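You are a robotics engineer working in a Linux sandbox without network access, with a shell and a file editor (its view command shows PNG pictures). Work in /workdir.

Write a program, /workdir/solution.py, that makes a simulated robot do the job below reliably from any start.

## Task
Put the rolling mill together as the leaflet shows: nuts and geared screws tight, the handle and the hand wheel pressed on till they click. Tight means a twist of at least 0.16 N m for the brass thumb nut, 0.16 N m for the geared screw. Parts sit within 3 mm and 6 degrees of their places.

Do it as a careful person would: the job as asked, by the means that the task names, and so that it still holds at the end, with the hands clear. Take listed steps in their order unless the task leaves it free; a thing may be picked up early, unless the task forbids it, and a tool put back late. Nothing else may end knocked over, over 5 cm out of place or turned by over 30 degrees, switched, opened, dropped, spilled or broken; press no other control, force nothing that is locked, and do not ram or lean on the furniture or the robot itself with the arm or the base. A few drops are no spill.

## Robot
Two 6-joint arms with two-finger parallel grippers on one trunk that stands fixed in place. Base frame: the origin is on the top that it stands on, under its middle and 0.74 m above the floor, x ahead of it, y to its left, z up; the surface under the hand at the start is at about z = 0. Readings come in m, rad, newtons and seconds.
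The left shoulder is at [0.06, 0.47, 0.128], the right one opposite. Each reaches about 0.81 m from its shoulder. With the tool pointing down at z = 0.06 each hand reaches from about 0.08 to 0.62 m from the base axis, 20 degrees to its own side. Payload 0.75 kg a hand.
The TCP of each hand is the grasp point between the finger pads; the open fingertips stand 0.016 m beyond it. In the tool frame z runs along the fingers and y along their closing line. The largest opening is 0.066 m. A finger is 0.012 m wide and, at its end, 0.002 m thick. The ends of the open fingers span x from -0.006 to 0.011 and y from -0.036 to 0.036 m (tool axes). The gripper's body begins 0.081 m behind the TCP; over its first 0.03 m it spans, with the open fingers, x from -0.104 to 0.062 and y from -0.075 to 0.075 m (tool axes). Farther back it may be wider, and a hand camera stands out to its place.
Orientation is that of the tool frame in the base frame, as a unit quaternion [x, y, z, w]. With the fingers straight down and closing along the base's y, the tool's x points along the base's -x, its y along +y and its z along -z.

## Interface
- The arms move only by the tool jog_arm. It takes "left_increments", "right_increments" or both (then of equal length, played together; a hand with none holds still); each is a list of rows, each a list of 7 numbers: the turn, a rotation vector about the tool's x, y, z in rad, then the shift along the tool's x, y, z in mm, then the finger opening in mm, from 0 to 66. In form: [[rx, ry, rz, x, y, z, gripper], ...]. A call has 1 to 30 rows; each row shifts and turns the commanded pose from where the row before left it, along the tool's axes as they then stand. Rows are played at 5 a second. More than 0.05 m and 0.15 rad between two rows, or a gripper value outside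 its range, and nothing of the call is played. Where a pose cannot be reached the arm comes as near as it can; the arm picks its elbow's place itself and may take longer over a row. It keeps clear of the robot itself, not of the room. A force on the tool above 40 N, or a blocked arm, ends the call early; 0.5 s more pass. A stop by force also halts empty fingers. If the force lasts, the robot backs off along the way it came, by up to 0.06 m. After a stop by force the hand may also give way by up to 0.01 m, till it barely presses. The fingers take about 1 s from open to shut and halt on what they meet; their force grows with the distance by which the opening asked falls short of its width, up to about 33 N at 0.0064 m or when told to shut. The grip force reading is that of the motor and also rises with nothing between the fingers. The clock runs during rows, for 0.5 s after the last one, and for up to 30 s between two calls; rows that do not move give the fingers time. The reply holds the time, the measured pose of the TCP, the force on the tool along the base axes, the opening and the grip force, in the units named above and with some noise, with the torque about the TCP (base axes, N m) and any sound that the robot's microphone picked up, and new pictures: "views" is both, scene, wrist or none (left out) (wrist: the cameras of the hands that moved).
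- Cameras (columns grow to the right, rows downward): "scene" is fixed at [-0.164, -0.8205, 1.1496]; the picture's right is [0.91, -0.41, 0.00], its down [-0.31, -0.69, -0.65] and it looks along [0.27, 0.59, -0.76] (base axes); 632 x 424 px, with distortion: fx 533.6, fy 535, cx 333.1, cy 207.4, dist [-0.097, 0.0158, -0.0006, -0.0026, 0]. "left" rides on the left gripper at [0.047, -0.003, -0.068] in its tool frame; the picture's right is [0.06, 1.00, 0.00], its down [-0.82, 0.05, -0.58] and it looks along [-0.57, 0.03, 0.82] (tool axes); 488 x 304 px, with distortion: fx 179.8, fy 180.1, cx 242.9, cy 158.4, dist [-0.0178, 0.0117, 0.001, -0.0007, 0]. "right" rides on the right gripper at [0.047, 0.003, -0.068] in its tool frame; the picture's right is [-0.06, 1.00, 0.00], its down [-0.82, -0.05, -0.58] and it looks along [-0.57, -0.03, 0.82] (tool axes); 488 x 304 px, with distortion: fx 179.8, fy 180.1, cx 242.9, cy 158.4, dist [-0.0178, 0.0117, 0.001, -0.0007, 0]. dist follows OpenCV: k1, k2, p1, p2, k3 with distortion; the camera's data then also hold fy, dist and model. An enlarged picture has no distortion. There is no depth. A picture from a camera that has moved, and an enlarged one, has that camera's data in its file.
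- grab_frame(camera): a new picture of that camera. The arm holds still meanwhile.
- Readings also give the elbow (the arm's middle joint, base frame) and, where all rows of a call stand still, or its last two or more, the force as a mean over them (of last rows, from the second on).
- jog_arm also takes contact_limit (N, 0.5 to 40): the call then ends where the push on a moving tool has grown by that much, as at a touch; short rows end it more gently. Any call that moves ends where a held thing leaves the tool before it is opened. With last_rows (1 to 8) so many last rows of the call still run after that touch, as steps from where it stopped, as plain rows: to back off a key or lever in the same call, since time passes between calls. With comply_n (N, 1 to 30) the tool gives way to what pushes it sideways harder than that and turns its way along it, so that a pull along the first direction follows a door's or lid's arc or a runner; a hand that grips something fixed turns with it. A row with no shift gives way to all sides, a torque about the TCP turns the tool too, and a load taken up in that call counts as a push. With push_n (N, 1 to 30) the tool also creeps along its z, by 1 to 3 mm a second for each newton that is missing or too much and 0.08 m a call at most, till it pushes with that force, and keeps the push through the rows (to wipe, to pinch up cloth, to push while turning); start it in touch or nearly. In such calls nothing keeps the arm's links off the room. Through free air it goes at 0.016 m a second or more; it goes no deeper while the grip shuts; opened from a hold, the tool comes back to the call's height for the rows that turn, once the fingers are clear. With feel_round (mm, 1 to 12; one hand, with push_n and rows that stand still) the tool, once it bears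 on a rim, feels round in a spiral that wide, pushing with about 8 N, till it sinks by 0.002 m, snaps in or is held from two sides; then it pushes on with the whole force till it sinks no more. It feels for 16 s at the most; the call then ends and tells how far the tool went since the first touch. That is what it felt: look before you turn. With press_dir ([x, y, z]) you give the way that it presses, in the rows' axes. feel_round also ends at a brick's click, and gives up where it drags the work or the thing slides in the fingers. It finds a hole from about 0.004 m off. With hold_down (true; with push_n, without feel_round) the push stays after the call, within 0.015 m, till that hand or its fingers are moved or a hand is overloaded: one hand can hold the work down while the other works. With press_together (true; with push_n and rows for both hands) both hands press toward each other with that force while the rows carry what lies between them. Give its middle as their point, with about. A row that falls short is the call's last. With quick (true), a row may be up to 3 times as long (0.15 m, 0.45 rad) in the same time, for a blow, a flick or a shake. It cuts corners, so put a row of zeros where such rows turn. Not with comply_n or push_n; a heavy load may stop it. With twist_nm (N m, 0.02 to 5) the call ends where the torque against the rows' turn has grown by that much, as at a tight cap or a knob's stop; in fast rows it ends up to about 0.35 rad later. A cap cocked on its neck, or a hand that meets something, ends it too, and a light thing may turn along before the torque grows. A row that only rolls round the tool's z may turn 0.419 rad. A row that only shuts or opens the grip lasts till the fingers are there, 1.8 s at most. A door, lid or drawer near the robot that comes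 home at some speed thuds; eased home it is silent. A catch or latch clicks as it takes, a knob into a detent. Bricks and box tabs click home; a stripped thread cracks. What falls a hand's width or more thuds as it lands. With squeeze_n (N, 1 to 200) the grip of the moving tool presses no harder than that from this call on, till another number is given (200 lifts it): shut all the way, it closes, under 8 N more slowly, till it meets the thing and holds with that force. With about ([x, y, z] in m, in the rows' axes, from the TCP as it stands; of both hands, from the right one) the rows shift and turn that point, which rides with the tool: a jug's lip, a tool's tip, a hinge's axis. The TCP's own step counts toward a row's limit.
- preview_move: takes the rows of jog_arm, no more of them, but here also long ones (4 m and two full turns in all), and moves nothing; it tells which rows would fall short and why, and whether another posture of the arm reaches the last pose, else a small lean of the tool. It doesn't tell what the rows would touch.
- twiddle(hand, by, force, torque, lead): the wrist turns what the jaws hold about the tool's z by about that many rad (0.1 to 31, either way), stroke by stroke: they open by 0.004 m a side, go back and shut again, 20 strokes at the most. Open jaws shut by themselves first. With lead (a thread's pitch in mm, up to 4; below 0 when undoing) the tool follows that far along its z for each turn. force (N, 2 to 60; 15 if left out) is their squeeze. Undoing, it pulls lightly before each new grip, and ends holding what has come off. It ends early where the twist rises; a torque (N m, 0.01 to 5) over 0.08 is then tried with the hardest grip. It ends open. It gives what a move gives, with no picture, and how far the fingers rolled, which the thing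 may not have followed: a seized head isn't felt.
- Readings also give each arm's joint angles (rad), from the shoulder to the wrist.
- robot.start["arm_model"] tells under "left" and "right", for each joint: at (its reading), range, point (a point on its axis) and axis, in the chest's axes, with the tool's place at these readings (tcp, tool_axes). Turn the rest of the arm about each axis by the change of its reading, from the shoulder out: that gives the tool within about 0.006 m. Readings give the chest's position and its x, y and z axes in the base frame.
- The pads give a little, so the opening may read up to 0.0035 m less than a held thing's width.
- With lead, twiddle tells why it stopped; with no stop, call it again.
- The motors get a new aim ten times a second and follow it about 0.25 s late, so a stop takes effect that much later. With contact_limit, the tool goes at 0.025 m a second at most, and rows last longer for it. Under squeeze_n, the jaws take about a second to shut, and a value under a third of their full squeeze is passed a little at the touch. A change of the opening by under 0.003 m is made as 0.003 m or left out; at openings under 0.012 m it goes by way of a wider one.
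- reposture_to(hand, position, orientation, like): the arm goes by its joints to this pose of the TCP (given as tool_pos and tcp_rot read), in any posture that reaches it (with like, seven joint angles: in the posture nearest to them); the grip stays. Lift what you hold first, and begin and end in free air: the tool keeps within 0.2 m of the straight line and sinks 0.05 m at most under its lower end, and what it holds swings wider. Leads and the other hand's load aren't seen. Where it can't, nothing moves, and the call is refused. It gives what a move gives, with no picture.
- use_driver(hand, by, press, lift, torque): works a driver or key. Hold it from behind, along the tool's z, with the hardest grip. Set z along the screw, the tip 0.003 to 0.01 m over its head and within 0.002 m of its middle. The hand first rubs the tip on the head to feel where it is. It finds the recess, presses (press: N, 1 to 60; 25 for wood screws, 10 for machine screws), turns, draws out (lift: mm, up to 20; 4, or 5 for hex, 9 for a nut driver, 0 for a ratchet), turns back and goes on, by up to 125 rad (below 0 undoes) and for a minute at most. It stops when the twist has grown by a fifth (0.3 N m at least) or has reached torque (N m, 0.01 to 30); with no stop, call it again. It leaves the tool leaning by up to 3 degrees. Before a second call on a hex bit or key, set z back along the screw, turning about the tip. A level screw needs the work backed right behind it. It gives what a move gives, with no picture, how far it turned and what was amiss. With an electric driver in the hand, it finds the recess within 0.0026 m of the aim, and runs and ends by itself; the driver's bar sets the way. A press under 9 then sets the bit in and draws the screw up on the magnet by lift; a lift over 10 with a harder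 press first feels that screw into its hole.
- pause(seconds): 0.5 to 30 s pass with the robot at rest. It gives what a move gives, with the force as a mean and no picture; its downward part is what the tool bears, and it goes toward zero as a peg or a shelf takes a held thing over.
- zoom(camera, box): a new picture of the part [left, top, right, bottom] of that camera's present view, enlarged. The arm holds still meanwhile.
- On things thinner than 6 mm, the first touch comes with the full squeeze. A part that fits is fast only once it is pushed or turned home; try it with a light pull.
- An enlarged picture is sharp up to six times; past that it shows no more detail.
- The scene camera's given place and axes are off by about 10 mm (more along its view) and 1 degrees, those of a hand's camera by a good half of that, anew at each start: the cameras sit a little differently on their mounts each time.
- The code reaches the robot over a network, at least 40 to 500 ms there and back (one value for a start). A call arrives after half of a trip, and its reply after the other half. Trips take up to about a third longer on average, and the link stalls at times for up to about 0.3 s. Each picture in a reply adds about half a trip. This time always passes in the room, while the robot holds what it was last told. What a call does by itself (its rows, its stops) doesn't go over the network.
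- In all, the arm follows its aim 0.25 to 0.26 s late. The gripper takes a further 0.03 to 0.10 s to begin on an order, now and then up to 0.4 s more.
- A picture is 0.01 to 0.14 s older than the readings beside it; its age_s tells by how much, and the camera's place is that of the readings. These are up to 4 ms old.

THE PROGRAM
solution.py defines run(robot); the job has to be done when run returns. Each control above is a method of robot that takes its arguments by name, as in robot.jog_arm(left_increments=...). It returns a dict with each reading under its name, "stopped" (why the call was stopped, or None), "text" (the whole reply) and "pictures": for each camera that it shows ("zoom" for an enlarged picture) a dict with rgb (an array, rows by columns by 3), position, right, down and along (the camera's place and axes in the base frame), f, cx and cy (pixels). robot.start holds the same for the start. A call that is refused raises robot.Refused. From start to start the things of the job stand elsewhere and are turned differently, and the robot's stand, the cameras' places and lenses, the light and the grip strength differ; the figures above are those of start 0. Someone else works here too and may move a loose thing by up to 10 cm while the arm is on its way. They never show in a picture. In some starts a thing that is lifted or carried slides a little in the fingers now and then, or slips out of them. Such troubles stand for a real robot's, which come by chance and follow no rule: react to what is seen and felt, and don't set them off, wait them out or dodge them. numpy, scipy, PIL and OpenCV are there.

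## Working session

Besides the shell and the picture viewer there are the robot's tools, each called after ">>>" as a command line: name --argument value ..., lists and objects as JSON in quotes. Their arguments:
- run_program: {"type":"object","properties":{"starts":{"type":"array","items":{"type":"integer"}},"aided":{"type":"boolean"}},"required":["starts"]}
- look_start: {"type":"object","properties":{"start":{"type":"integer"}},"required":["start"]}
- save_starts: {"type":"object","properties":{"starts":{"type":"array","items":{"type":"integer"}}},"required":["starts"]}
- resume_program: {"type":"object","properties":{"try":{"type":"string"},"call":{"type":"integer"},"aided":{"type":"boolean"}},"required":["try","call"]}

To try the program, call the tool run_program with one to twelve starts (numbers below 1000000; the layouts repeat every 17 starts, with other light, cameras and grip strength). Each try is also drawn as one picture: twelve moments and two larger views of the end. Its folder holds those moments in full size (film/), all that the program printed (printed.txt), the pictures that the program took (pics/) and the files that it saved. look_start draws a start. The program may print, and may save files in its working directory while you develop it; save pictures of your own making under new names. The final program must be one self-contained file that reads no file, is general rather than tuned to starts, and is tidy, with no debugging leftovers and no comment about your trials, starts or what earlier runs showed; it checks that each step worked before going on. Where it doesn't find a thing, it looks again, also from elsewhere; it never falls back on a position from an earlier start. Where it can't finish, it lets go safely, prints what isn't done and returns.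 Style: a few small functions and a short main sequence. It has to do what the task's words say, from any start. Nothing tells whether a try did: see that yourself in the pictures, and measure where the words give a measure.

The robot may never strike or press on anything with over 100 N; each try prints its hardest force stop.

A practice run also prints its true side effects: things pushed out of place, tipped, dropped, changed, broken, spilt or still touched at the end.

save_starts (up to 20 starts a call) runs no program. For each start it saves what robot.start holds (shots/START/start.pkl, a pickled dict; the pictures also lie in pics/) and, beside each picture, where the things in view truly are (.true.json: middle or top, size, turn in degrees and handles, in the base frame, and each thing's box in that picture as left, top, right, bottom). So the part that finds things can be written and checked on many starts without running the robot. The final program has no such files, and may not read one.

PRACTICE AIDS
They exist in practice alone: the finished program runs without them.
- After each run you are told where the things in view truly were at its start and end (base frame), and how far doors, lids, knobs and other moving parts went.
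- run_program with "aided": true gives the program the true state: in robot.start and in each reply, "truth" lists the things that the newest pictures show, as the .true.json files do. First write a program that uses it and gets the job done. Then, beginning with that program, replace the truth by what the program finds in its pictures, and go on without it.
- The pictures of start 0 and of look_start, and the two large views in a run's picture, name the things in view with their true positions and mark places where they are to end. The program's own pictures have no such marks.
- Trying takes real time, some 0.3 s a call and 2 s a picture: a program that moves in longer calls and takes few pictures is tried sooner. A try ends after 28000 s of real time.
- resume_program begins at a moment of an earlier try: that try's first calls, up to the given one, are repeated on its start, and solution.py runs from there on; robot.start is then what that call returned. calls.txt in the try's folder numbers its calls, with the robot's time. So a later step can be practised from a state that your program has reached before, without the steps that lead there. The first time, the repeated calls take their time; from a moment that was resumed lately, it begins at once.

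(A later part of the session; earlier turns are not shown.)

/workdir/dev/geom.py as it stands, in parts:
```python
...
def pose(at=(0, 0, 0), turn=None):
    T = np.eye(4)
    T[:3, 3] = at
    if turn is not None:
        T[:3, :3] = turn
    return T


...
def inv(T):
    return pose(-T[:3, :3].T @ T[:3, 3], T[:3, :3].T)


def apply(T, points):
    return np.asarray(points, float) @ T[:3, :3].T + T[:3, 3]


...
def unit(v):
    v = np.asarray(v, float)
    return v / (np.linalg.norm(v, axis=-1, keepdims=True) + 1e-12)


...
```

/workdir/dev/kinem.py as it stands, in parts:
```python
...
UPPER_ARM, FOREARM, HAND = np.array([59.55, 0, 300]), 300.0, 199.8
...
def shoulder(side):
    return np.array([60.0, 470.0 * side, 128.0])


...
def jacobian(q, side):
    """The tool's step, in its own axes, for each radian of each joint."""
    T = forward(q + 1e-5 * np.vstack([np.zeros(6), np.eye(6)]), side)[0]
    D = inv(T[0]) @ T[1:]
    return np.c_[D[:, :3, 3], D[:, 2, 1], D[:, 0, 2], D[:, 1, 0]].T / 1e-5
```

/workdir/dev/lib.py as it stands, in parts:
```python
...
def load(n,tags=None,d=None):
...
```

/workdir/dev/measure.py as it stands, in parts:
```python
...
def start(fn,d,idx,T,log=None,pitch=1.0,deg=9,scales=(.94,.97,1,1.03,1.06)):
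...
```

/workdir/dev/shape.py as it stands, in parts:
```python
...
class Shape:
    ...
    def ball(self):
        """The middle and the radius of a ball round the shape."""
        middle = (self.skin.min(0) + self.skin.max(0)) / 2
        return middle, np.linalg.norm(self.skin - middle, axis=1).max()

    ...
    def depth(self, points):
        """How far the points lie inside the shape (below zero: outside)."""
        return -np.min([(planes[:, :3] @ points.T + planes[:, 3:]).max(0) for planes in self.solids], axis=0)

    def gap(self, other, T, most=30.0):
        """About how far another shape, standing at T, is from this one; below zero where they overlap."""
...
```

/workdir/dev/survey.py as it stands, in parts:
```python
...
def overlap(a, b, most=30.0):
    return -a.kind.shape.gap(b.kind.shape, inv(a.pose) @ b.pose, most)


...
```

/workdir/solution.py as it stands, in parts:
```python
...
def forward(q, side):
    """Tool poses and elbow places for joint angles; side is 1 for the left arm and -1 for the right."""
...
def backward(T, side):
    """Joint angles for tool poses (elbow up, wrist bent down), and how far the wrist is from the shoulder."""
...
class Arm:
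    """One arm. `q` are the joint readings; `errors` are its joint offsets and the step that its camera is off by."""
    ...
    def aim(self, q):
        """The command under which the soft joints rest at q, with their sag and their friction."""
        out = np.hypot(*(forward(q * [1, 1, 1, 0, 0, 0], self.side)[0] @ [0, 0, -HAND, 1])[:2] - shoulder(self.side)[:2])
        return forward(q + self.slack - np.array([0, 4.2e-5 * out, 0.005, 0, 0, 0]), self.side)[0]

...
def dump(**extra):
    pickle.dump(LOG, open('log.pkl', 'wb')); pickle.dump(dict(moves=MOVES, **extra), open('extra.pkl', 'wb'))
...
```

```bash
cd /workdir/dev; cat survey.py e7.py lib.py mock.py logger.py t3.py
```

```text
# ---------------------------------------------------------------- finding things in pictures from above

class Survey:
    """The edges of several pictures, laid over each other at any height above the table. Rows run along x."""
    CORNER, CELL, SIZE = np.array([-60.0, -640.0]), 2.0, (400, 640)

    def __init__(self, views, hiding):
        self.layers, self.levels = [], {}
        for view in views:
            ground = apply(inv(view.camera), self.grid(2))
            pixels = view.project(ground).astype(np.float32)
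            flat = View(dict(rgb=cv2.remap(view.rgb, pixels, None, cv2.INTER_LINEAR, borderMode=cv2.BORDER_REFLECT), f=1, cx=0, cy=0))
            coarse = apply(inv(view.camera), self.grid(0.25))
            free = view.shows(coarse)
            for shape, seen in view.blockers(hiding):
                free[free] = ~shape.hides(apply(inv(seen), coarse[free]), inv(seen)[:3, 3])
            free = cv2.resize(cv2.erode(free.astype(np.float32), np.ones((3, 3))), self.SIZE[::-1])
            maps = np.dstack([*flat.edge_maps(2, floor=40.0), np.ones(self.SIZE)]) * free[..., None]
            self.layers.append((view.camera[:3, 3], np.split((255 * maps).astype(np.uint8), 3, axis=2)))

    def grid(self, fine=1):
        """Points of the table top, `fine` of them to a cell."""
        x, y = (self.CORNER[k] + (np.arange(int(self.SIZE[k] * fine)) + 0.5) * self.CELL / fine for k in (0, 1))
        return np.dstack(np.broadcast_arrays(x[:, None], y[None, :], 0.0))

    def level(self, z):
        if z not in self.levels:
            total = np.zeros((*self.SIZE, 9), np.uint16)
            for eye, maps in self.layers:
                k, (row, column) = 1 - z / eye[2], (eye[:2] - self.CORNER) / self.CELL - 0.5
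                M = np.array([[k, 0, column * (1 - k)], [0, k, row * (1 - k)]])
                total += np.dstack([cv2.warpAffine(np.ascontiguousarray(part), M, self.SIZE[::-1]) for part in maps])
            count = total[..., 8:] / np.float32(255)
            self.levels[z] = np.ascontiguousarray(np.moveaxis(((total[..., :8] + 4) / (count + 0.15)).astype(np.uint8), 2, 0))
        return self.levels[z]

    def score(self, points, tangents):
        """For each cell, how well these edges are met when they are shifted there."""
        total, (n, m) = np.zeros(self.SIZE, np.uint16), self.SIZE
        ways = np.round(np.arctan2(tangents[:, 1], -tangents[:, 0]) * 8 / np.pi).astype(int) % 8
        for (i, j, z), way in zip(np.round(points / [self.CELL, self.CELL, 4]).astype(int), ways):
            total[max(0, -i):n - max(0, i), max(0, -j):m - max(0, j)] += \
                self.level(4 * z)[way, max(0, i):n - max(0, -i), max(0, j):m - max(0, -j)]
        return total / np.float32(255 * len(points))

    def propose(self, kind, rest, count, free, step=10, raised=None, most=60):
        """The likeliest poses of a kind in one rest, over the free cells; `raised` marks those on a board."""
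        shape, eye = kind.rough, 5000 * rest[2, :3]
        points, tangents = shape.outline(eye)
        keep = np.flatnonzero(~shape.hides(points, eye) & (shape.depth(points + 2.5 * rest[2, :3]) < -0.4) &
                              (np.abs(tangents @ rest[2, :3]) < 0.6) & (apply(rest, points)[:, 2] < 120))
        keep = keep[np.linspace(0, len(keep) - 1, min(most, len(keep))).astype(int)]
        best, which, poses = np.zeros(self.SIZE, np.float32), np.zeros(self.SIZE, np.uint16), []
        for heading, z in itertools.product(kind.headings(rest, step), (0,) if raised is None else (0, BOARD)):
            poses.append(shift(z=z) @ spin(Z, heading) @ rest)
            score = self.score(apply(poses[-1], points[keep]), tangents[keep] @ poses[-1][:3, :3].T)
            better = (score > best) if raised is None else (score > best) & (raised == (z > 0))
            np.copyto(best, score, where=better)
            np.copyto(which, len(poses) - 1, where=better)
        best *= free
        apart = 13 if kind in PARTS else 101
        peaks = np.argwhere((best == cv2.dilate(best, np.ones((apart, apart)))) & (best > 0.15))
        peaks = peaks[np.argsort(-best[tuple(peaks.T)])[:count]]
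        return [shift(*self.CORNER + (np.array([i, j]) + 0.5) * self.CELL) @ poses[which[i, j]] for i, j in peaks]


def lying(kind, T, mm, degrees):
    """The covariance, in the thing's axes, of a pose that is this unsure along and about the table's axes."""
    return carry(spread(mm, degrees), inv(T) @ pose(apply(T, kind.shape.ball[0])))


def weigh(kind, T, covariance, views, hiding, most=3):
    """Fit a thing to the views that show it best. It keeps the share of its edges that were met, and the evidence."""
    thing, shown = Thing(kind, T), []
    for view in views:
        seen = inv(view.camera) @ T
        if view.shows(apply(seen, kind.shape.skin[::4])).mean() > 0.2:
            others = view.blockers(hiding)
            shown.append((len(view.edges(kind.look, seen, others, 5000)[0]) * kind.look.pitch + 1, view, seen, others))
    shown = sorted(shown, key=lambda each: -each[0])[:most]
    if any(view.has_colour(kind, seen, others) for _, view, seen, others in shown):
        stiff, pull, shares = np.linalg.inv(covariance), np.zeros(6), []
        for _, view, seen, others in shown:
            got, info, share = view.fit(kind.look, seen, covariance, others, reaches=(6, 3.5, 2.5))
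            weight = share ** 2 * np.linalg.inv(np.linalg.inv(info + 1e-6 * np.eye(6)) + lying(kind, T, 1.0, 0.4))
            stiff, pull = stiff + weight, pull + weight @ step_of(inv(seen) @ got)
            shares.append(share)
        thing.pose = T @ nudge(np.linalg.solve(stiff, pull))
        thing.share = np.average(shares, weights=[each[0] ** 2 for each in shown])
        thing.evidence = (thing.share - 0.35) * np.sqrt(shown[0][0])
    return thing


def on_board(boards, points):
    return np.any([(np.abs(apply(inv(board.pose), points)[..., :2]) < 135).all(-1) for board in boards], axis=0)


def settled(kind, T, boards):
    """(pose, covariance) for the ways in which a thing may rest about there: flat, or leaning on a board's edge."""
    middle = apply(T, kind.shape.ball[0])
    flat = shift(z=BOARD * on_board(boards, middle) - apply(T, kind.shape.points)[:, 2].min()) @ T
    ways = [(flat, lying(kind, flat, (3, 3, 0.8), (1, 1, 6)))]
    for board in boards:
        local = apply(inv(board.pose), middle)
        axis = int(abs(local[1]) > abs(local[0]))
        if -4 < abs(local[axis]) - 135 < 0.8 * kind.shape.ball[1] and abs(local[1 - axis]) < 150:
            along = np.cross(Z, board.pose[:3, axis] * np.sign(local[axis]))
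            for lean in (12, 20, 28):
                T = pose(middle) @ spin(along, lean) @ pose(-middle) @ flat
                T = shift(z=-apply(T, kind.shape.points)[:, 2].min()) @ T
                ways.append((T, lying(kind, T, (3, 3, 1.5), (4, 4, 6))))
    return [(T @ spin(Z, phase), covariance) for T, covariance in ways for phase in ((0, 5, 10) if kind.cog else (0,))]


def overlap(a, b, most=30.0):
    return -a.kind.shape.gap(b.kind.shape, inv(a.pose) @ b.pose, most)


def find_fixtures(views, frame):
    """The two boards and the leaflet."""
    survey, found = Survey(views, [frame]), []
    for kind in (ROLLER_BOARD, PARTS_BOARD, LEAFLET):
        poses = survey.propose(kind, kind.rests[0], 4, np.abs(survey.grid()[..., 1]) < 520, step=1.5, most=200)
        found.append(max((weigh(kind, T, lying(kind, T, (3, 3, 0.5), (0.3, 0.3, 1.5)), views, [frame], 5) for T in poses),
                         key=lambda thing: thing.evidence))
    return found


def find_parts(views, wanted, known, boards):
    """Find as many of the wanted parts (a list of kinds) as show among the known things."""
    tall = [thing for thing in known if thing.kind in (FRAME, LEAFLET, GUARD, ROBOT)]
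    survey, wanted, found = Survey(views, tall), list(wanted), []
    raised, free = on_board(boards, survey.grid()), np.ones(survey.SIZE, np.uint8)

    def take(candidates, solid):
        for thing in sorted(candidates, key=lambda each: -each.evidence):
            if thing.share > 0.42 and thing.kind in wanted and all(overlap(thing, other) < 4 for other in solid + found):
                wanted.remove(thing.kind)
                found.append(thing)

    take([weigh(kind, board.pose @ place, lying(kind, board.pose @ place, (2, 2, 1), 2), views, tall) for board in boards
          for holder, kind, place in HOLDERS if holder is board.kind and kind in wanted], [t for t in known if t not in boards])
    for family in ([BRIDGE], [GUARD], [PLAIN, GROOVED], [SHORT, TALL, GEAR], [BLACK, SCREW, HANDLE, WHEEL], [TABLE], [NUT], [WASHER]):
        for thing in known + found:
            if thing.kind in PARTS:
                cells = (apply(thing.pose, thing.kind.shape.skin)[:, :2] - survey.CORNER) / survey.CELL
                cv2.fillConvexPoly(free, cv2.convexHull(cells[:, ::-1].astype(np.int32)), 0)
        candidates = []
        for kind in (kind for kind in family if kind in wanted):
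            for usual, rest in zip([1, 0, 0, 0], kind.rests):
                poses = (T for T in survey.propose(kind, rest, 30, free, raised=raised)
                         if any(view.has_colour(kind, inv(view.camera) @ T, view.blockers(tall)) for view in views))
                for T in itertools.islice(poses, 5 if usual else 3):
                    for twin in (SHORT, TALL) if kind in (SHORT, TALL) and usual else (kind,):
                        for way in settled(twin, T, boards):
                            candidates.append(weigh(twin, *way, views, tall))
                            candidates[-1].evidence *= 1 if usual else 0.75
        take(candidates, known)
    return found


FRAME=frame_shape()
def clear(arm,T,F):
    H=hand_shape(66)
    g=apply(T,H.skin)[:,2].min()-110
    if F is not None: g=min(g,H.gap(FRAME,inv(T)@F,60)-20)
    P=apply(T,H.skin); m=P[:,0]>500
    if m.any(): g=min(g,P[m,2].min()-290)
    return g
def travel(arm,goal,F=None):
    for level in (0,260,320,380):
        up=lambda T: arm.eased(shift(z=max(0,level-T[2,3]))@T) if level>T[2,3] else None
        way=[T for T in (arm.tool,up(arm.tool),up(goal),goal) if T is not None]
        path=np.vstack([arm.sweep(a,b) for a,b in zip(way[:-1],way[1:])])
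        c=[clear(arm,T,F) for T in forward(path+arm.errors[:6],arm.side)[0]]
        if min(c)>min(0,c[0]-2,c[-1]-2): break
    arm.follow(path,rest=1)
    e=step_of(inv(goal)@arm.tool)
    say('   went',level,len(path),(e[:3]).round(1),np.degrees(e[3:]).round(1))
def blue(view):
    c=cv2.GaussianBlur(view.rgb.astype(np.float32),(0,0),1.5)+8
    c=np.log(c); b=c[...,2]-c[...,0]
    m=(b>np.median(b)+0.45).astype(np.uint8)
    n,lab,st,cen=cv2.connectedComponentsWithStats(cv2.morphologyEx(m,cv2.MORPH_CLOSE,np.ones((5,5))))
    return cen[1+st[1:,4].argmax()]
def frame_look(cal,arm):
    seen,cov=cal.expect(arm,True)
    view=arm.zoom_on(apply(seen,FRAME.skin),12)
    sd=np.sqrt(np.diag(carry(cov,seen)))
    axis=unit(apply(seen,FRAME.ball[0]))
    roll=min(12,3*np.degrees(np.sqrt(cov[5,5])))
    poses=[spin(axis,r)@seen for r in np.linspace(-roll,roll,1+2*int(roll/1.5))]
    found=match(view,FRAME,poses,view.f*0.16,[arm.fingers()])
    fits=[view.fit(FRAME,s,cov,[arm.fingers()],reaches=(12,8,4,2.5),prior=seen) for _,s in found[:3]]
    got,info,share=max(fits,key=lambda f:f[2])
    e=step_of(inv(got)@seen)
    say(arm.name,'frame share',round(share,2),'score',round(found[0][0],2),'innov',e[:3].round(1),np.degrees(e[3:]).round(2))
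    LOG[-1]['seen']=got
    if share>0.4: cal.learn(arm,got,info,True)
def run(robot):
  try:
    arms=L,R=Arm(robot,'left'),Arm(robot,'right')
    cal=Calibration(arms)
    park={a.side:look_poses(a,(260,400*a.side,0),365,headings=(0,),slopes=(0,-10,10))[0] for a in arms}
    for a in arms:
        travel(a,park[a.side]); TAG[0]='fing'; calibrate_camera(cal,a); say(a.name,'mount',a.errors[6:9].round(1),np.degrees(a.errors[9:]).round(2))
    F=None
    for a in arms:
        for y in ((400,150) if a is L else (-370,-120)):
            for x in ((140,320,500) if abs(y)>300 else (500,140,320)):
                travel(a,look_poses(a,(x,y,0),365,headings=(0,),slopes=(0,5,10,-10,15,20,25,30,35,40))[0],F)
                TAG[0]='survey'; view=a.zoom([108,0,380,169])
        travel(a,look_poses(a,(300,20,50),340,headings=(0,-30*a.side,-60*a.side),slopes=(10,20,30,40))[0],F)
        if F is None:
            TAG[0]='find'; view=a.zoom([108,0,380,169])
            C=a.camera; ray=C[:3,:3]@np.r_[(blue(view)-view.centre)/view.f,1]; p=C[:3,3]+ray*(30-C[2,3])/ray[2]
            found=match(view,FRAME,[inv(C)@shift(p[0],p[1])@spin(Z,yaw) for yaw in range(0,360,4)],30,[a.fingers()],scale=2)
            fits=[view.fit(FRAME,s,spread(10,3),[a.fingers()]) for _,s in found[:8]]
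            say('find',p.round(),[(round(s,2),round(f[2],2),int(np.degrees(np.arctan2((C@f[0])[1,0],(C@f[0])[0,0])))) for (s,_),f in zip(found,fits)])
            got,info,share=max(fits,key=lambda f:f[2]); T=C@got
            cal.state[24:]=T[0,3],T[1,3],np.arctan2(T[1,0],T[0,0])
            cal.learn(a,got,info,True)
        TAG[0]='cal'; frame_look(cal,a); F=cal.frame
        done=[a.q]
        for k in range(4):
            P=look_poses(a,apply(F,(0,0,60)),270,slopes=(10,25,40),row=85)
            P=[T for T in P if clear(a,T,F)>0 and abs(a.joints(T)[5])<2.2]
            Q=a.joints(np.array(P))
            far=np.min([np.linalg.norm((Q-q)*[2,1,1,1,1.5,.6],axis=1) for q in done],axis=0)
            travel(a,P[far.argmax()],F); done.append(a.q); frame_look(cal,a); F=cal.frame
        say(a.name,'offsets',np.degrees(a.errors[:6]).round(2),'sd',np.degrees(np.sqrt(np.diag(cal.covariance)[cal.block(a)][:6])).round(2),'mount',a.errors[6:9].round(1),np.degrees(a.errors[9:]).round(2))
        travel(a,park[a.side],F)
    say('frame',cal.state[24:26],np.degrees(cal.state[26]))
    for a,pts in ((L,[(380,310,20)]),(R,[(270,-250,20),(400,-250,20)])):
        for p in pts:
            for sl in ((0,-10,10),(35,25)):
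                P=look_poses(a,p,260,headings=(0,) if sl[0]==0 else (-60*a.side,-30*a.side,0,60*a.side),slopes=sl,row=85)
                P=[T for T in P if clear(a,T,F)>0]
                if len(P): travel(a,P[0],F); TAG[0]='board'; a.zoom([136,10,352,145])
        travel(a,park[a.side],F)
  finally:
    dump(state=cal.state,cov=cal.covariance)
import pickle, sys, json, time, os
sys.path.insert(0,'/workdir/dev')
exec(open('/workdir/dev/devlib.py').read())
for _f in ('kinem','parts','kinds','arm','calib','survey','world','plan'):
    if os.path.exists(f'/workdir/dev/{_f}.py'): exec(compile(open(f'/workdir/dev/{_f}.py').read(),_f+'.py','exec'))
class FakeRobot:
    def __init__(s,n=0): s.start=pickle.load(open(f'/workdir/shots/{n}/start.pkl','rb'))
import glob
def rundir(n): return sorted(glob.glob(f'/workdir/runs/01[012]_start{n}'))[-1]
def load(n,tags=None,d=None):
    d=d or rundir(n); L=pickle.load(open(d+'/log.pkl','rb')); st=pickle.load(open(d+'/extra.pkl','rb'))['state']
    out=[]
    for e in L:
        if tags and e['tag'] not in tags: continue
        er=st[:12] if e['side']==1 else st[12:24]
        a=Arm.__new__(Arm); a.side=e['side']; a.errors=er; a.q=e['q']; a.width=e['width']
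        v=View(e['pic'],a); v.side=e['side']; v.tag=e['tag']; v.fingers=v.blockers([])[0]; out.append(v)
    return out,shift(*st[24:26])@spin(Z,np.degrees(st[26]))
def ortho(v,x,y,z,k=2,T=np.eye(4),grid=20):
    gx,gy=np.meshgrid(np.arange(x[0],x[1],1/k),np.arange(y[0],y[1],1/k),indexing='ij')
    u=v.project(apply(inv(v.camera)@T,np.dstack([gx,gy,np.full_like(gx,z)]))).astype(np.float32)
    im=cv2.remap(v.rgb,u[...,0],u[...,1],cv2.INTER_CUBIC)
    if grid:
        for a in range(int(np.ceil(x[0]/grid))*grid,int(x[1]),grid):
            cv2.putText(im,str(a),(0,int((a-x[0])*k)+4),0,.35,(255,0,255),1)
            for b in range(int(np.ceil(y[0]/grid))*grid,int(y[1]),grid): cv2.circle(im,(int((b-y[0])*k),int((a-x[0])*k)),1,(255,0,255),-1)
        for b in range(int(np.ceil(y[0]/grid))*grid,int(y[1]),grid): cv2.putText(im,str(b),(int((b-y[0])*k)-12,9),0,.33,(255,0,255),1)
    return im
def truth(n):
    seen={}
    for f in glob.glob(f'/workdir/shots/{n}/pics/*.true.json'):
        for t in json.load(open(f))['things']: seen[t['name'],tuple(t['centre'])]=t
    return list(seen.values())
"""Kinematic stand-in for the robot, to catch plain programming errors."""
import pickle, numpy as np
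class Mock:
    Refused=RuntimeError
    def __init__(s,G,n=0):
        s.G=G; s.start=pickle.load(open(f'/workdir/shots/{n}/start.pkl','rb')); s.r=dict(s.start); s.calls=0
    def jog_arm(s,**k):
        G=s.G; s.calls+=1; r=dict(s.r); r['stopped']=None
        for name,side in (('left',1),('right',-1)):
            rows=k.get(name+'_increments')
            if not rows: continue
            assert len(rows)<=30
            T=G['pose'](1000*np.array(r[name+'_tool_pos']),G['Rotation'].from_quat(r[name+'_tcp_rot']).as_matrix())
            for w in rows:
                assert np.linalg.norm(w[3:6])<=50 and np.linalg.norm(w[:3])<=.15 and 0<=w[6]<=66,w
                T=T@G['nudge'](np.r_[w[3:6],w[:3]])
            q=G['backward'](T,side)[0]
            r[name+'_tool_pos']=T[:3,3]/1000; r[name+'_tcp_rot']=G['Rotation'].from_matrix(T[:3,:3]).as_quat()
            r[name+'_joint angles']=np.insert(q,2,0); r[name+'_grip_width']=w[6]/1000
        s.r=r; return r
    def zoom(s,camera,box):
        k=488/(box[2]-box[0]); rgb=np.random.randint(100,110,(308,488,3)).astype(np.uint8); rgb[140:160,230:260]=(20,40,120)
        return dict(pictures=dict(zoom=dict(rgb=rgb,f=180*k,cx=(243-box[0])*k,cy=(158-box[1])*k)))
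import pickle, time
LOG = []
OUT = open('out.txt', 'w', buffering=1)
np.set_printoptions(precision=2, suppress=True, linewidth=200)
def say(*a): print(*a, file=OUT)
_zoom = Arm.zoom
def _logzoom(self, box):
    v = _zoom(self, box)
    LOG.append(dict(pic=dict(rgb=v.rgb, f=v.f, cx=v.centre[0], cy=v.centre[1]), q=self.q.copy(), errors=self.errors.copy(), side=self.side, width=self.width, camera=self.camera, tool=self.tool, tag=TAG[0], truth=self.reply.get('truth')))
    return v
Arm.zoom = _logzoom
TAG = ['']
MOVES = []
_follow = Arm.follow
def _logfollow(self, path, *a, **k):
    q0, s0 = self.q.copy(), self.slack.copy()
    r = _follow(self, path, *a, **k)
    MOVES.append(dict(side=self.side, q0=q0, s0=s0, path=np.array(path), q=self.q.copy(), s=self.slack.copy(), k=k, stop=r, f=self.force))
    if r and 'contact_limit' not in k: say('STOP', r)
    return r
Arm.follow = _logfollow
def dump(**extra):
    pickle.dump(LOG, open('log.pkl', 'wb')); pickle.dump(dict(moves=MOVES, **extra), open('extra.pkl', 'wb'))
from lib import *
NM={'short bronze bearing':'short bearing','tall bronze bearing':'tall bearing','black pressure block':'pressure block','red bridge':'bridge','mill washer':'washer','brass thumb nut':'thumb nut'}
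KK={k.name:k for k in PARTS+(FRAME,LEAFLET,ROLLER_BOARD,PARTS_BOARD)}
for n in map(int,sys.argv[1:]):
    V,F=load(n,['survey']); t=time.time(); fr=Thing(FRAME,F)
    if os.path.exists(f'/tmp/fix{n}.pkl'): fx=[Thing(KK[a],b) for a,b in pickle.load(open(f'/tmp/fix{n}.pkl','rb'))]
    else: fx=find_fixtures(V,fr); pickle.dump([(f.kind.name,f.pose) for f in fx],open(f'/tmp/fix{n}.pkl','wb'))
    want=[k for k in PARTS for _ in range(k.count)]
    found=find_parts(V,want,[fr,Thing(ROBOT,np.eye(4))]+fx,fx[:2]); out=[]
    pickle.dump([(f.kind.name,f.pose,f.share) for f in [fr]+fx+found],open(f'/workdir/dev/world{n}.pkl','wb'))
    for f in found: want.remove(f.kind)
    for tt in truth(n)[0:]:
        name=NM.get(tt['name'],tt['name']); c=1000*np.array(tt['centre'])
        if name=='mill frame': continue
        f=min(found,key=lambda f:np.linalg.norm(f.middle-c)); d=np.linalg.norm(f.middle-c)
        tilt=angle(f.pose[:3,2],Z)
        if d>14: out.append(f'MISS {name} {c[:2]}')
        elif f.kind.name!=name or abs(tilt-tt['tilt'])>8: out.append(f'{name} t{tt["tilt"]} as {f.kind.name} t{tilt:.0f}')
    print(n,round(time.time()-t),'s lacking',[k.name for k in want],out,'weak',[(f.kind.name,round(float(f.share),2)) for f in found if f.share<.5],flush=True)
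    ims=[draw(v,[(f.kind.look,inv(v.camera)@f.pose) for f in found],1,1) for v in V]
    sheet(ims,f'../pics/sv{n}.png',4,1)
```

View /workdir/start0/pics/000_scene.png

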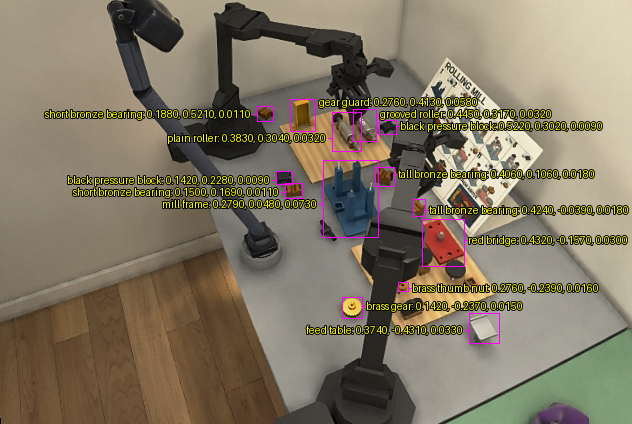

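View /workdir/pics/leaf.png

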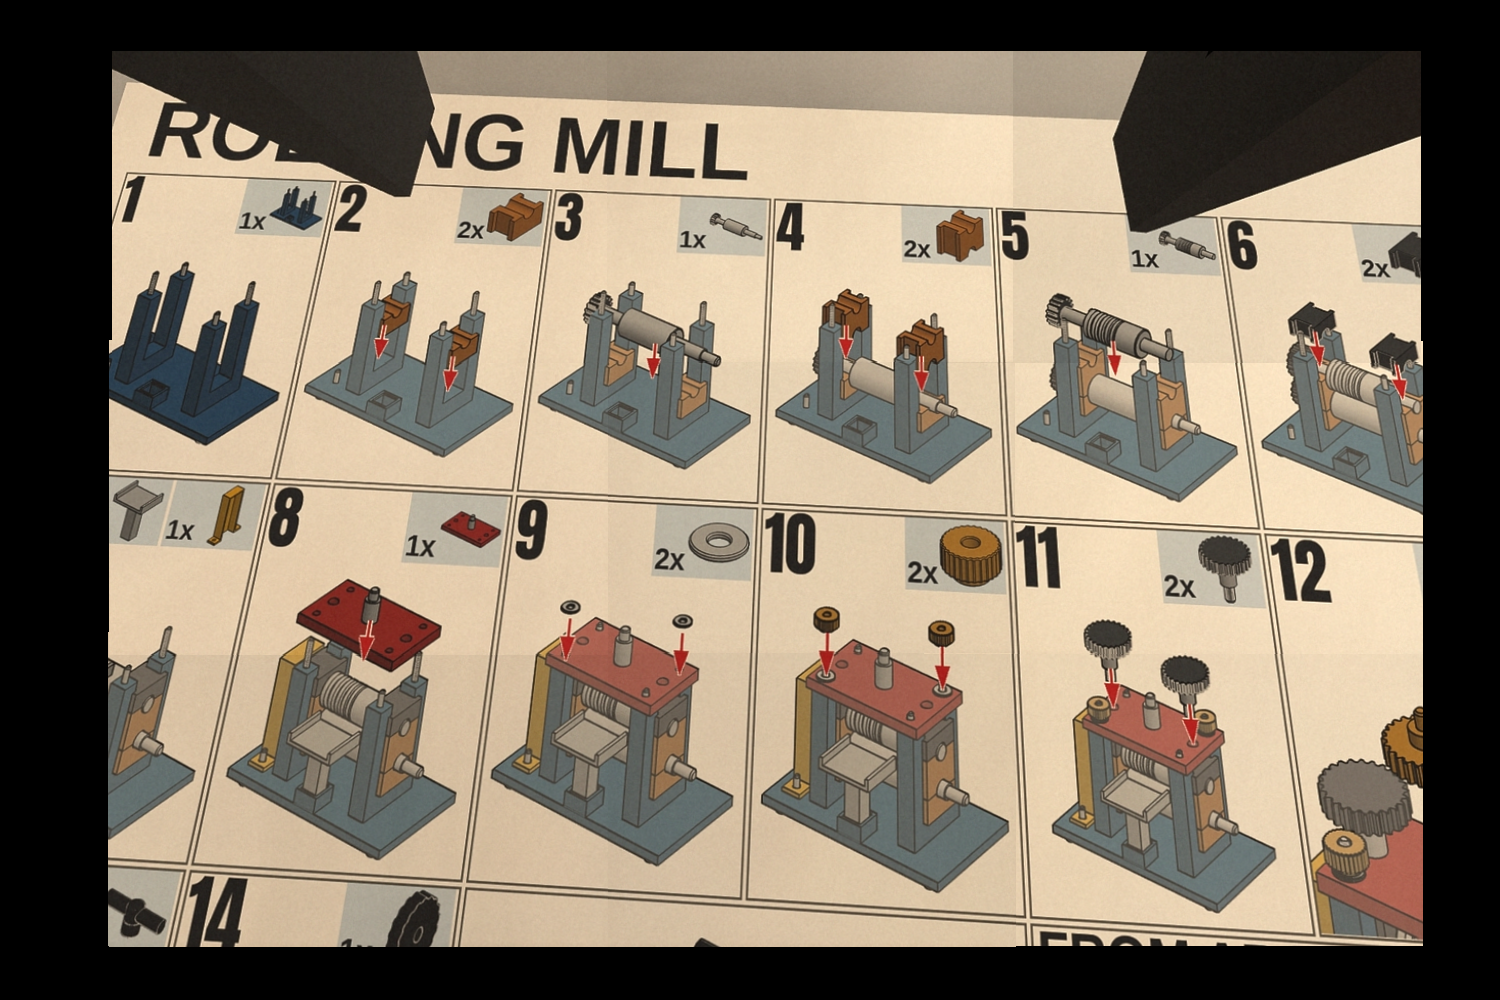

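```bash
cd /workdir/dev; python3 - <<'E'
s=open('survey.py').read()
s=s.replace('''def overlap(a, b, most=30.0):
    return -a.kind.shape.gap(b.kind.shape, inv(a.pose) @ b.pose, most)
''','''def clash(part, other):
    """Whether a part would take up the same room as another thing."""
    T, shape = inv(other.pose) @ part.pose, part.kind.shape
    return other.kind.shape.depth(apply(T, 0.7 * shape.skin + 0.3 * shape.ball[0])).max() > 0.5 or other.kind.shape.gap(shape, T) < -4
''')
s=s.replace("all(overlap(thing, other) < 4 for other in solid + found)","not any(clash(thing, other) for other in solid + found)")
open('survey.py','w').write(s)
E
(OMP_NUM_THREADS=1 python3 t3.py 0 1 2 3 4 5 6 7 8 9 10 11 12 13 14 > /tmp/t3.out 2>&1 &)
cat devlib.py showlog.py; cd ../runs/011_start0; ls; head -c 1500 calls.txt; tail -3 calls.txt; python3 - <<'E'
import pickle
s=pickle.load(open('/workdir/shots/0/start.pkl','rb')); print(s.keys()); print(s['text'][:1500])
E
```

```text
import pickle, sys, json, time
sys.path.insert(0,'/workdir/dev')
for _f in ('head','geom','shape','view'):
    exec(open(f'/workdir/dev/{_f}.py').read())
from showlog import sheet
np.set_printoptions(precision=2,suppress=True,linewidth=200)
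def campose(p): 
    R=np.array([p['right'],p['down'],p['along']]).T
    return pose(np.array(p['position'])*1000,Rotation.from_matrix(R).as_matrix())
def draw(v,items,k=2,g=0.7,others=()):
    im=cv2.resize((255*(v.rgb/255)**g).astype(np.uint8),None,fx=k,fy=k,interpolation=cv2.INTER_CUBIC)
    for j,(sh,seen) in enumerate(items):
        P,T=v.edges(sh,seen,[o for i,o in enumerate(items) if i!=j]+list(others),most=1500)
        if len(P)==0: continue
        for u in v.project(apply(seen,P)):
            cv2.circle(im,tuple(int(round(((a+.5)*k-.5)*16)) for a in u),int(16*0.9),(0,255,0),-1,cv2.LINE_AA,4)
    return im
def search(v,sh,seen,deg=8,roll=6,others=(),scales=(1,)):
    P,T=v.edges(sh,seen,others,most=200)
    if len(P)<10: return 0,seen
    mid=apply(seen,P.mean(0)); ext=np.ptp(v.project(apply(seen,P)),axis=0).max()
    scale=max(1,int(ext/60)); best=(0,seen)
    for s in scales:
      for r in np.arange(-roll,roll+.1,2):
        S=pose(mid*(s-1))@spin(unit(mid),r)@seen
        c=v.slide(P,T,S,v.f*np.radians(deg),scale)
        if c[0]>best[0]: best=c
    return best
import pickle,sys,numpy as np,cv2
def sheet(ims,out,cols=3,scale=1.25,labels=None):
    ims=[cv2.resize(i,None,fx=scale,fy=scale,interpolation=cv2.INTER_CUBIC) for i in ims]
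    w=max(i.shape[1] for i in ims);h=max(i.shape[0] for i in ims)
    W=np.zeros((((len(ims)+cols-1)//cols)*h,cols*w,3),np.uint8)
    for k,i in enumerate(ims):
        i=np.ascontiguousarray(i)
        if labels: cv2.putText(i,str(labels[k]),(4,16),0,0.55,(255,0,255),1,cv2.LINE_AA)
        W[(k//cols)*h:(k//cols)*h+i.shape[0],(k%cols)*w:(k%cols)*w+i.shape[1]]=i
    cv2.imwrite(out,W[:,:,::-1])
if __name__=='__main__':
    L=pickle.load(open(sys.argv[1],'rb'))
    tags=sys.argv[2].split(',')
    sel=[(i,e) for i,e in enumerate(L) if e['tag'] in tags or str(i) in tags]
    g=float(sys.argv[5]) if len(sys.argv)>5 else 1
    sheet([(255*(e['pic']['rgb']/255)**g).astype(np.uint8) for i,e in sel],'/workdir/pics/m.png',int(sys.argv[3]),float(sys.argv[4]),[f"{i} {e['tag']}" for i,e in sel])
calls.txt
extra.pkl
film
film.png
log.pkl
out.txt
pics
printed.txt
solution.py
1 3.1 s jog_arm
2 4.4 s jog_arm
3 4.8 s zoom
4 6.9 s jog_arm
5 7.2 s zoom
6 10.7 s jog_arm
7 11.9 s jog_arm
8 12.3 s zoom
9 14.6 s jog_arm
10 15.0 s zoom
11 17.6 s jog_arm
12 18.0 s zoom
13 21.3 s jog_arm
14 21.6 s zoom
15 24.9 s jog_arm
16 25.2 s zoom
17 30.1 s jog_arm
18 30.4 s zoom
19 34.3 s jog_arm
20 34.7 s zoom
21 38.3 s jog_arm
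22 38.7 s zoom
23 41.5 s jog_arm
24 41.9 s zoom
25 43.0 s zoom
26 47.5 s jog_arm
27 47.9 s zoom
28 52.4 s jog_arm
29 52.7 s zoom
30 58.5 s jog_arm
31 58.9 s zoom
32 64.3 s jog_arm
33 64.7 s zoom
34 70.8 s jog_arm
35 73.3 s jog_arm
36 73.6 s zoom
37 76.9 s jog_arm
38 77.3 s zoom
39 80.5 s jog_arm
40 80.8 s zoom
41 84.3 s jog_arm
42 84.6 s zoom
43 87.5 s jog_arm
44 87.8 s zoom
45 90.8 s jog_arm
46 91.2 s zoom
47 94.3 s jog_arm
48 94.6 s zoom
49 99.5 s jog_arm
50 99.9 s zoom
51 103.3 s jog_arm
52 103.7 s zoom
53 106.6 s jog_arm
54 107.0 s zoom
55 110.5 s jog_arm
56 110.9 s zoom
57 115.2 s jog_arm
58 117.5 s jog_arm
59 117.9 s zoom
60 121.8 s jog_arm
61 122.1 s zoom
62 126.0 s jog_arm
63 128.6 s jog_arm
64 129.0 s zoom
65 132.9 s jog_arm
66 133.2 s zoom
67 137.5 s jog_arm
68 137.8 s zoom
69 141.7 s jog_arm
70 142.0 s zoom
71 145.9 s jog_arm
69 141.7 s jog_arm
70 142.0 s zoom
71 145.9 s jog_arm
dict_keys(['stopped', 'text', 'time', 'left_tool_pos', 'left_tcp_rot', 'left_ft_force', 'left_wrist_torque', 'left_grip_width', 'left_finger_force', 'left_joint angles', 'left_elbow', 'right_tool_pos', 'right_tcp_rot', 'right_ft_force', 'right_wrist_torque', 'right_grip_width', 'right_finger_force', 'right_joint angles', 'right_elbow', 'chest position', 'chest axes', 'pictures', 'arm_model'])
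time: 0.0
left_tool_pos: [0.3118, 0.1651, 0.2394]
left_tcp_rot: [0.002, 1.0, 0.006, -0.005]
left_ft_force: [-0.3, -0.3, 0.6]
left_wrist_torque: [-0.01, -0.01, 0.03]
left_grip_width: 0.0659
left_finger_force: 0.1
left_joint angles: [0.881, 0.136, 0.0, 1.363, 0.0, 1.66, 0.876]
left_elbow: [0.1231, 0.3931, 0.417]
right_tool_pos: [0.3325, -0.1179, 0.2385]
right_tcp_rot: [-0.002, 1.0, -0.007, -0.004]
right_ft_force: [0.8, -0.1, 0.1]
right_wrist_torque: [-0.01, 0.03, 0.01]
right_grip_width: 0.0659
right_finger_force: 0.0
right_joint angles: [0.913, 0.323, 0.0, 1.1, -0.002, 1.735, 0.908]
right_elbow: [0.153, -0.3501, 0.3939]
chest position: [0.0001, 0.0, 0.1279]
chest axes: [[1.0, 0.0004, 0.0], [-0.0004, 1.0, 0.0], [0.0, 0.0, 1.0]]
```

```bash
cd /workdir/dev; cat > sag.py <<'E'
import pickle,glob,numpy as np
np.set_printoptions(precision=2,suppress=True,linewidth=200)
src=open('/workdir/runs/011_start0/solution.py').read(); exec(src[:src.index('import pickle, time')])
rows=[]
for d in sorted(glob.glob('/workdir/runs/01[01]_start*')):
    try: M=pickle.load(open(d+'/extra.pkl','rb'))['moves']
    except Exception as e: continue
    for side in (1,-1):
        a=Arm.__new__(Arm); a.side=side; C=None
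        for m in [m for m in M if m['side']==side]:
            if m['stop']: break
            a.slack=m['s0']; A=a.aim(m['q0'])
            if C is None: C=forward(m['q0'],side)[0]
            a.slack=m['s']; C=C@inv(A)@a.aim(m['path'][-1])
            qc=backward(C,side)[0]; rows.append((d[-7:],side,m['q'],qc-m['q'],m['s'],m['path'][-1]-m['q'],m['q0']))
pickle.dump(rows,open('/tmp/sag.pkl','wb'))
import itertools
for key,g in itertools.islice(itertools.groupby(rows,key=lambda r:r[:2]),2):
    print(key)
    for r in g: print(r[2],(1000*r[3]).round(0),(1000*r[4]).round(0))
E
python3 sag.py
```

```text
('_start3', 1)
[ 0.26 -0.25  1.65  0.05  1.92  0.27] [ 18.  -3.  -3. -11.   3.  11.] [-2. -6.  6.  4. -6. -5.]
[ 0.43 -0.6   1.88  0.08  2.03  0.46] [31.  8. -1. -7.  1. 28.] [ 2. -6.  6.  4.  6.  5.]
[ 0.22 -0.04  1.4   0.03  1.95  0.22] [ 10.   7. -13. -14.  -0.  11.] [-2.  6. -6. -4. -6. -5.]
[0.16 0.32 0.91 0.   1.92 0.17] [  9.   7. -22. -19.   9.   2.] [-2.  6. -6. -4. -6. -5.]
[ 0.75  0.49  0.65 -0.12  1.87  0.71] [  7.  18. -24.  -9.   8.   3.] [ 2.  6. -6. -4. -6.  5.]
[1.12 0.02 1.34 0.17 1.86 1.17] [-1. -2. -7.  8.  8. -1.] [ 2. -6.  6.  4. -6.  5.]
[0.77 0.48 0.63 0.15 2.16 0.83] [  2.  -1.  13. -12. -12.  -4.] [-2.  6. -6. -4.  6. -5.]
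[ 1.19  0.37  0.79 -0.11  1.85  0.63] [ -0. -10.  -7.   1.   4.  -9.] [ 2. -6.  6. -4. -6. -5.]
[ 0.79 -0.07  1.7   0.32  1.18 -0.87] [-2. -8.  3.  1. -1. -2.] [-2. -6.  6.  4. -6. -5.]
[ 1.08  0.55  0.63 -0.07  1.92 -2.07] [  4.  17. -23.  -6.  14.  -6.] [ 2.  6. -6. -4.  6. -5.]
[ 1.36 -0.04  1.68 -0.41  1.19  0.92] [-1. -3. -8.  5.  4. -3.] [ 2. -6.  6. -4. -6.  5.]
[ 0.67  0.43  1.    0.45  1.74 -1.61] [  5.   7. -12.  -3.   3.   1.] [-2.  6. -6.  4.  6. -5.]
[ 0.26 -0.24  1.64  0.02  1.91  0.28] [ 15.  -5.  -2. -17.   7.  16.] [-2. -6.  6. -4.  6.  5.]
[ 0.47  0.02  1.59 -0.01  1.55  0.45] [ 15.  13. -19. -16.   4.  11.] [ 2.  6. -6. -4. -6.  5.]
[ 0.13 -0.35  2.09  0.3   1.19 -1.04] [ 14.  -6.  -4. -18.  -3.  14.] [-2. -6.  6.  4. -6. -5.]
[ 0.28 -0.25  1.64  0.02  1.92  0.27] [ 19.  12. -17. -18.   5.  15.] [ 2.  6. -6. -4.  6.  5.]
('_start3', -1)
[ 0.26 -0.25  1.65  0.04  1.92  0.27] [ 2. -5. -0. -2.  4.  3.] [-2. -6.  6.  4.  6. -5.]
[ 0.59 -0.56  1.89  0.11  1.96  0.64] [ 1.  5. -2. -2.  8. -4.] [ 2. -6.  6.  4.  6.  5.]
[ 0.3  -0.02  1.39  0.05  1.94  0.31] [-0.  4. -7. -9. -5. -3.] [-2.  6. -6. -4. -6. -5.]
[0.23 0.33 0.9  0.   1.92 0.23] [ -1.   2.  -8. -10.  -7.  -2.] [-2.  6. -6. -4. -6. -5.]
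[ 0.86  0.41  0.84 -0.19  1.72  0.82] [ 1.  3. -7. -1. -8.  0.] [ 2.  6. -6. -4. -6.  5.]
[1.16 0.1  1.25 0.18 1.87 1.21] [ -3. -13.   2.   8.   3.  -3.] [ 2. -6.  6.  4.  6.  5.]
[0.88 0.41 0.76 0.08 2.02 0.91] [ -5.   8. -15.  -2.   4.  -4.] [-2.  6. -6. -4.  6. -5.]
[ 1.34  0.25  1.06 -0.24  1.6   0.78] [ -0. -20.   7.  -1.  -8.  -2.] [ 2. -6.  6. -4. -6. -5.]
[ 0.79  0.45  1.01  0.42  1.56 -1.28] [-2. -3.  4.  3. -8. -4.] [-2.  6. -6.  4. -6. -5.]
[ 1.03  0.09  1.56  0.12  1.09 -0.32] [  4. -16.   4.  -0.  -4.   3.] [ 2. -6.  6. -4. -6.  5.]
[ 1.29  0.11  1.51 -0.27  1.14  0.57] [ -1.   4. -12.   9.   0.  -3.] [ 2.  6. -6. -4.  6.  5.]
[ 0.84  0.29  1.27  0.38  1.36 -1.04] [ -4.  10. -15.  10.   7.  -8.] [-2.  6. -6.  4.  6. -5.]
[ 0.26 -0.23  1.64  0.02  1.94  0.27] [ 6. -6.  3. -7.  4. 12.] [-2. -6.  6. -4.  6.  5.]
[0.66 0.01 1.67 0.11 1.66 0.66] [-1.  6. -3.  4.  0. -1.] [ 2.  6.  6.  4. -6.  5.]
[ 0.56 -0.67  2.33  0.17  1.17 -0.54] [ 3.  4. -5. -2.  0. -0.] [-2. -6.  6.  4. -6. -5.]
[ 0.57  0.19  1.41 -0.    1.62  0.57] [ -0.   5. -11.  -3.   3.   2.] [ 2.  6. -6. -4.  6.  5.]
[ 0.32 -0.24  2.02  0.26  1.11 -0.83] [-3. -9.  5.  0. -4. -0.] [-2. -6.  6.  4. -6. -5.]
[ 0.26 -0.25  1.65  0.03  1.94  0.27] [  1.  -3. -13. -11.   5.   7.] [-2. -6. -6. -4.  6.  5.]
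```

```bash
cd /workdir/dev; cat > sag2.py <<'E'
from lib import *
rows=pickle.load(open('/tmp/sag.pkl','rb'))
keys=sorted({r[:2] for r in rows}); K=len(keys)
A=[];b=[]
def feats(q,side):
    T,el=forward(q,side); w=T[:3,3]-HAND*T[:3,2]; sh=shoulder(side); u=unit((w-sh)*[1,1,0])
    F=np.zeros((6,14))
    F[1,0]=(w-sh)@u/1000; F[1,1]=(el-sh)@u/1000; F[1,2]=T[:3,2]@u
    F[2,3]=(w-el)@u/1000; F[2,4]=T[:3,2]@u
    J=jacobian(q,side); ax=T[:3,:3]@J[3:]
    F[3,5]=ax[:,3]@np.cross(T[:3,2],-Z); F[4,6]=ax[:,4]@np.cross(T[:3,2],-Z)
    return F[:,:7],T,J
for r in rows:
    F,T,J=feats(r[2],r[1]); k=keys.index(r[:2])
    Ad=np.zeros((6,6)); Ti=inv(T)@pose((320,140*r[1],240)); Ad[:3,:3]=Ad[3:,3:]=Ti[:3,:3]; Ad[:3,3:]=np.cross(Ti[:3,3],Ti[:3,:3],axis=0)
    O=np.zeros((6,6*K)); O[:,6*k:6*k+6]=np.linalg.solve(J,Ad)
    A.append(np.c_[F,np.diag(np.sign(r[4])*(np.abs(r[4])>0.002)),O]); b.append(r[3])
A=np.array(A);b=np.array(b)
x=np.linalg.lstsq(A.reshape(-1,A.shape[2]),b.ravel(),rcond=None)[0]
print('grav',1000*x[:7],'band',1000*x[7:13]); res=b-A@x; print('res',1000*res.std(0))
for k,key in enumerate(keys):
    m=np.array([r[:2]==key for r in rows]); S=np.array([np.diag(a[:,7:13]) for a in A[m]])
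    bd=x[7:13]+(res[m]*S).sum(0)/(S*S).sum(0); rr=res[m]-(bd-x[7:13])*S
    print(key,1000*bd,1000*rr.std(0),x[13+6*k:16+6*k])
E
python3 sag2.py
```

```text
grav [-29.63 -23.91  -4.92 -28.72   1.06  -8.56  -5.36] band [2.72 9.9  6.17 2.69 2.42 3.17]
res [2.29 3.76 5.38 2.42 3.76 3.4 ]
('_start0', -1) [ 1.84 10.11  5.94  3.29  1.16  3.3 ] [3.74 3.9  6.45 2.34 4.46 4.11] [ 0.46  0.71 -8.16]
('_start0', 1) [2.51 9.41 6.83 1.91 0.55 4.19] [3.12 3.34 5.79 2.14 5.04 4.92] [-0.04  0.39 -8.03]
('_start1', -1) [ 1.91 10.16  6.32  2.73  1.79  3.01] [1.77 3.8  4.32 2.55 2.62 2.98] [ 0.22 -0.19 -7.26]
('_start1', 1) [3.32 9.8  5.31 2.78 3.1  5.05] [1.78 3.38 5.9  2.96 3.53 1.96] [-0.15 -0.52 -7.51]
('_start2', -1) [ 3.63 10.14  5.42  3.44  3.49  4.14] [1.96 3.48 4.1  1.88 2.78 2.67] [ 0.44  0.33 -7.56]
('_start2', 1) [2.78 9.04 6.39 3.27 2.57 4.3 ] [2.15 3.01 4.53 2.33 3.48 2.78] [ 0.14 -0.41 -7.05]
('_start3', -1) [2.59 9.21 6.49 2.85 4.02 2.4 ] [2.7  3.55 4.46 2.82 2.22 3.06] [ 0.67  0.17 -5.9 ]
('_start3', 1) [ 2.86  9.79  6.21  3.23 -0.79  3.76] [2.15 4.8  8.31 2.26 5.64 1.93] [ 0.35 -1.49 -7.76]
('_start4', -1) [ 2.76 10.45  7.44  2.5   2.39  3.81] [2.08 4.21 6.61 1.71 3.36 3.16] [-0.42  0.19 -6.08]
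('_start4', 1) [2.43 9.82 4.53 2.11 2.46 3.25] [1.11 2.97 3.39 2.46 2.59 2.52] [-0.33 -0.03 -4.56]
('_start5', -1) [4.24 9.49 6.08 3.97 0.82 4.47] [2.23 3.01 6.13 2.46 3.44 3.86] [ 0.1   0.36 -7.83]
('_start5', 1) [ 2.68 10.4   6.96  2.84  3.5   3.19] [1.91 3.52 4.18 1.55 3.08 2.56] [ 0.47 -0.33 -7.71]
('_start6', -1) [1.86 9.77 3.17 1.19 1.64 3.62] [2.64 3.65 5.55 2.18 4.76 3.96] [ 0.15 -0.12 -7.26]
('_start6', 1) [ 2.49 10.24  7.6   2.2   0.79  2.72] [1.84 3.88 9.08 2.12 6.07 3.58] [ 0.42 -0.66 -7.71]
('_start7', -1) [ 2.22 10.53  5.89  3.82  3.19  3.  ] [1.87 4.12 7.11 1.91 3.86 3.6 ] [-0.27 -0.11 -6.74]
('_start7', 1) [ 2.41 10.63  6.23  2.17  2.36  2.98] [2.47 3.48 4.59 2.32 4.17 3.56] [ 0.5  -1.17 -8.18]
('_start8', -1) [2.92 9.2  5.11 3.51 2.28 3.29] [1.35 2.9  2.63 2.02 1.89 3.03] [-0.28 -0.56 -7.34]
('_start8', 1) [ 2.75 11.25  7.01  2.01  4.07  1.95] [3.15 4.91 3.45 2.56 3.6  2.42] [ 0.14 -0.7  -7.54]
('_start9', -1) [2.08 9.59 5.29 2.35 3.12 2.7 ] [1.54 3.51 3.14 1.92 3.1  2.36] [-0.24  0.   -7.49]
('_start9', 1) [3.02 8.82 6.58 2.7  3.1  1.6 ] [1.78 4.61 4.42 1.3  2.62 2.89] [ 0.93 -0.82 -7.98]
('start10', -1) [ 2.2  11.3   7.66  2.2   3.08  1.43] [2.47 4.98 7.47 2.83 4.36 4.05] [ 0.39  0.14 -8.45]
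('start10', 1) [2.6  9.92 6.24 2.2  4.06 2.05] [2.15 3.19 3.31 1.84 2.84 2.57] [ 0.35  0.03 -7.98]
('start11', -1) [ 1.65 10.23  7.13  2.97  3.54  2.03] [2.01 3.68 4.37 2.62 3.34 2.94] [-0.23 -0.3  -4.14]
('start11', 1) [2.7  9.03 6.72 2.68 2.06 2.71] [1.62 3.61 5.99 2.1  3.11 3.07] [-0.16  0.04 -8.35]
('start12', -1) [3.09 8.3  4.71 2.52 1.56 3.62] [1.87 3.11 3.67 1.66 2.87 3.4 ] [-0.48 -0.15 -8.18]
('start12', 1) [2.95 9.74 8.28 2.21 2.38 4.01] [2.09 3.36 4.43 2.25 2.63 2.9 ] [-0.56 -0.16 -6.85]
('start13', -1) [ 4.17 10.6   6.07  2.79  2.12  4.45] [1.8  2.97 4.14 2.17 3.26 2.93] [ 0.53  0.49 -7.21]
('start13', 1) [3.27 9.65 6.22 2.42 1.77 2.4 ] [2.78 3.31 4.83 2.87 3.39 3.32] [ 0.21 -0.37 -7.51]
('start14', -1) [ 2.32 10.87  7.16  2.36  3.    1.78] [2.08 2.75 3.17 2.46 2.54 2.74] [ 0.07 -0.11 -7.65]
('start14', 1) [3.48 9.55 4.51 3.25 3.14 3.79] [1.77 3.53 4.73 1.88 2.68 2.99] [ 1.26 -1.27 -7.96]
```

```bash
cd /workdir/dev; cat /tmp/t3.out; df -h /workdir | tail -1; du -sh /workdir/runs; free -m
```

```text
0 45 s lacking [] [] weak []
1 26 s lacking [] ['MISS gear guard [277. 423.]'] weak [('geared screw', 0.49)]
2 31 s lacking ['thumb nut', 'brass gear'] ['tall bearing t0 as short bearing t0', 'short bearing t0 as tall bearing t0'] weak [('tall bearing', 0.47)]
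/dev/vda        252G  2.2G   79G   3% /
611M	/workdir/runs
               total        used        free      shared  buff/cache   available
Mem:            3984         621        3218          13         366        3362
Swap:              0           0           0
```

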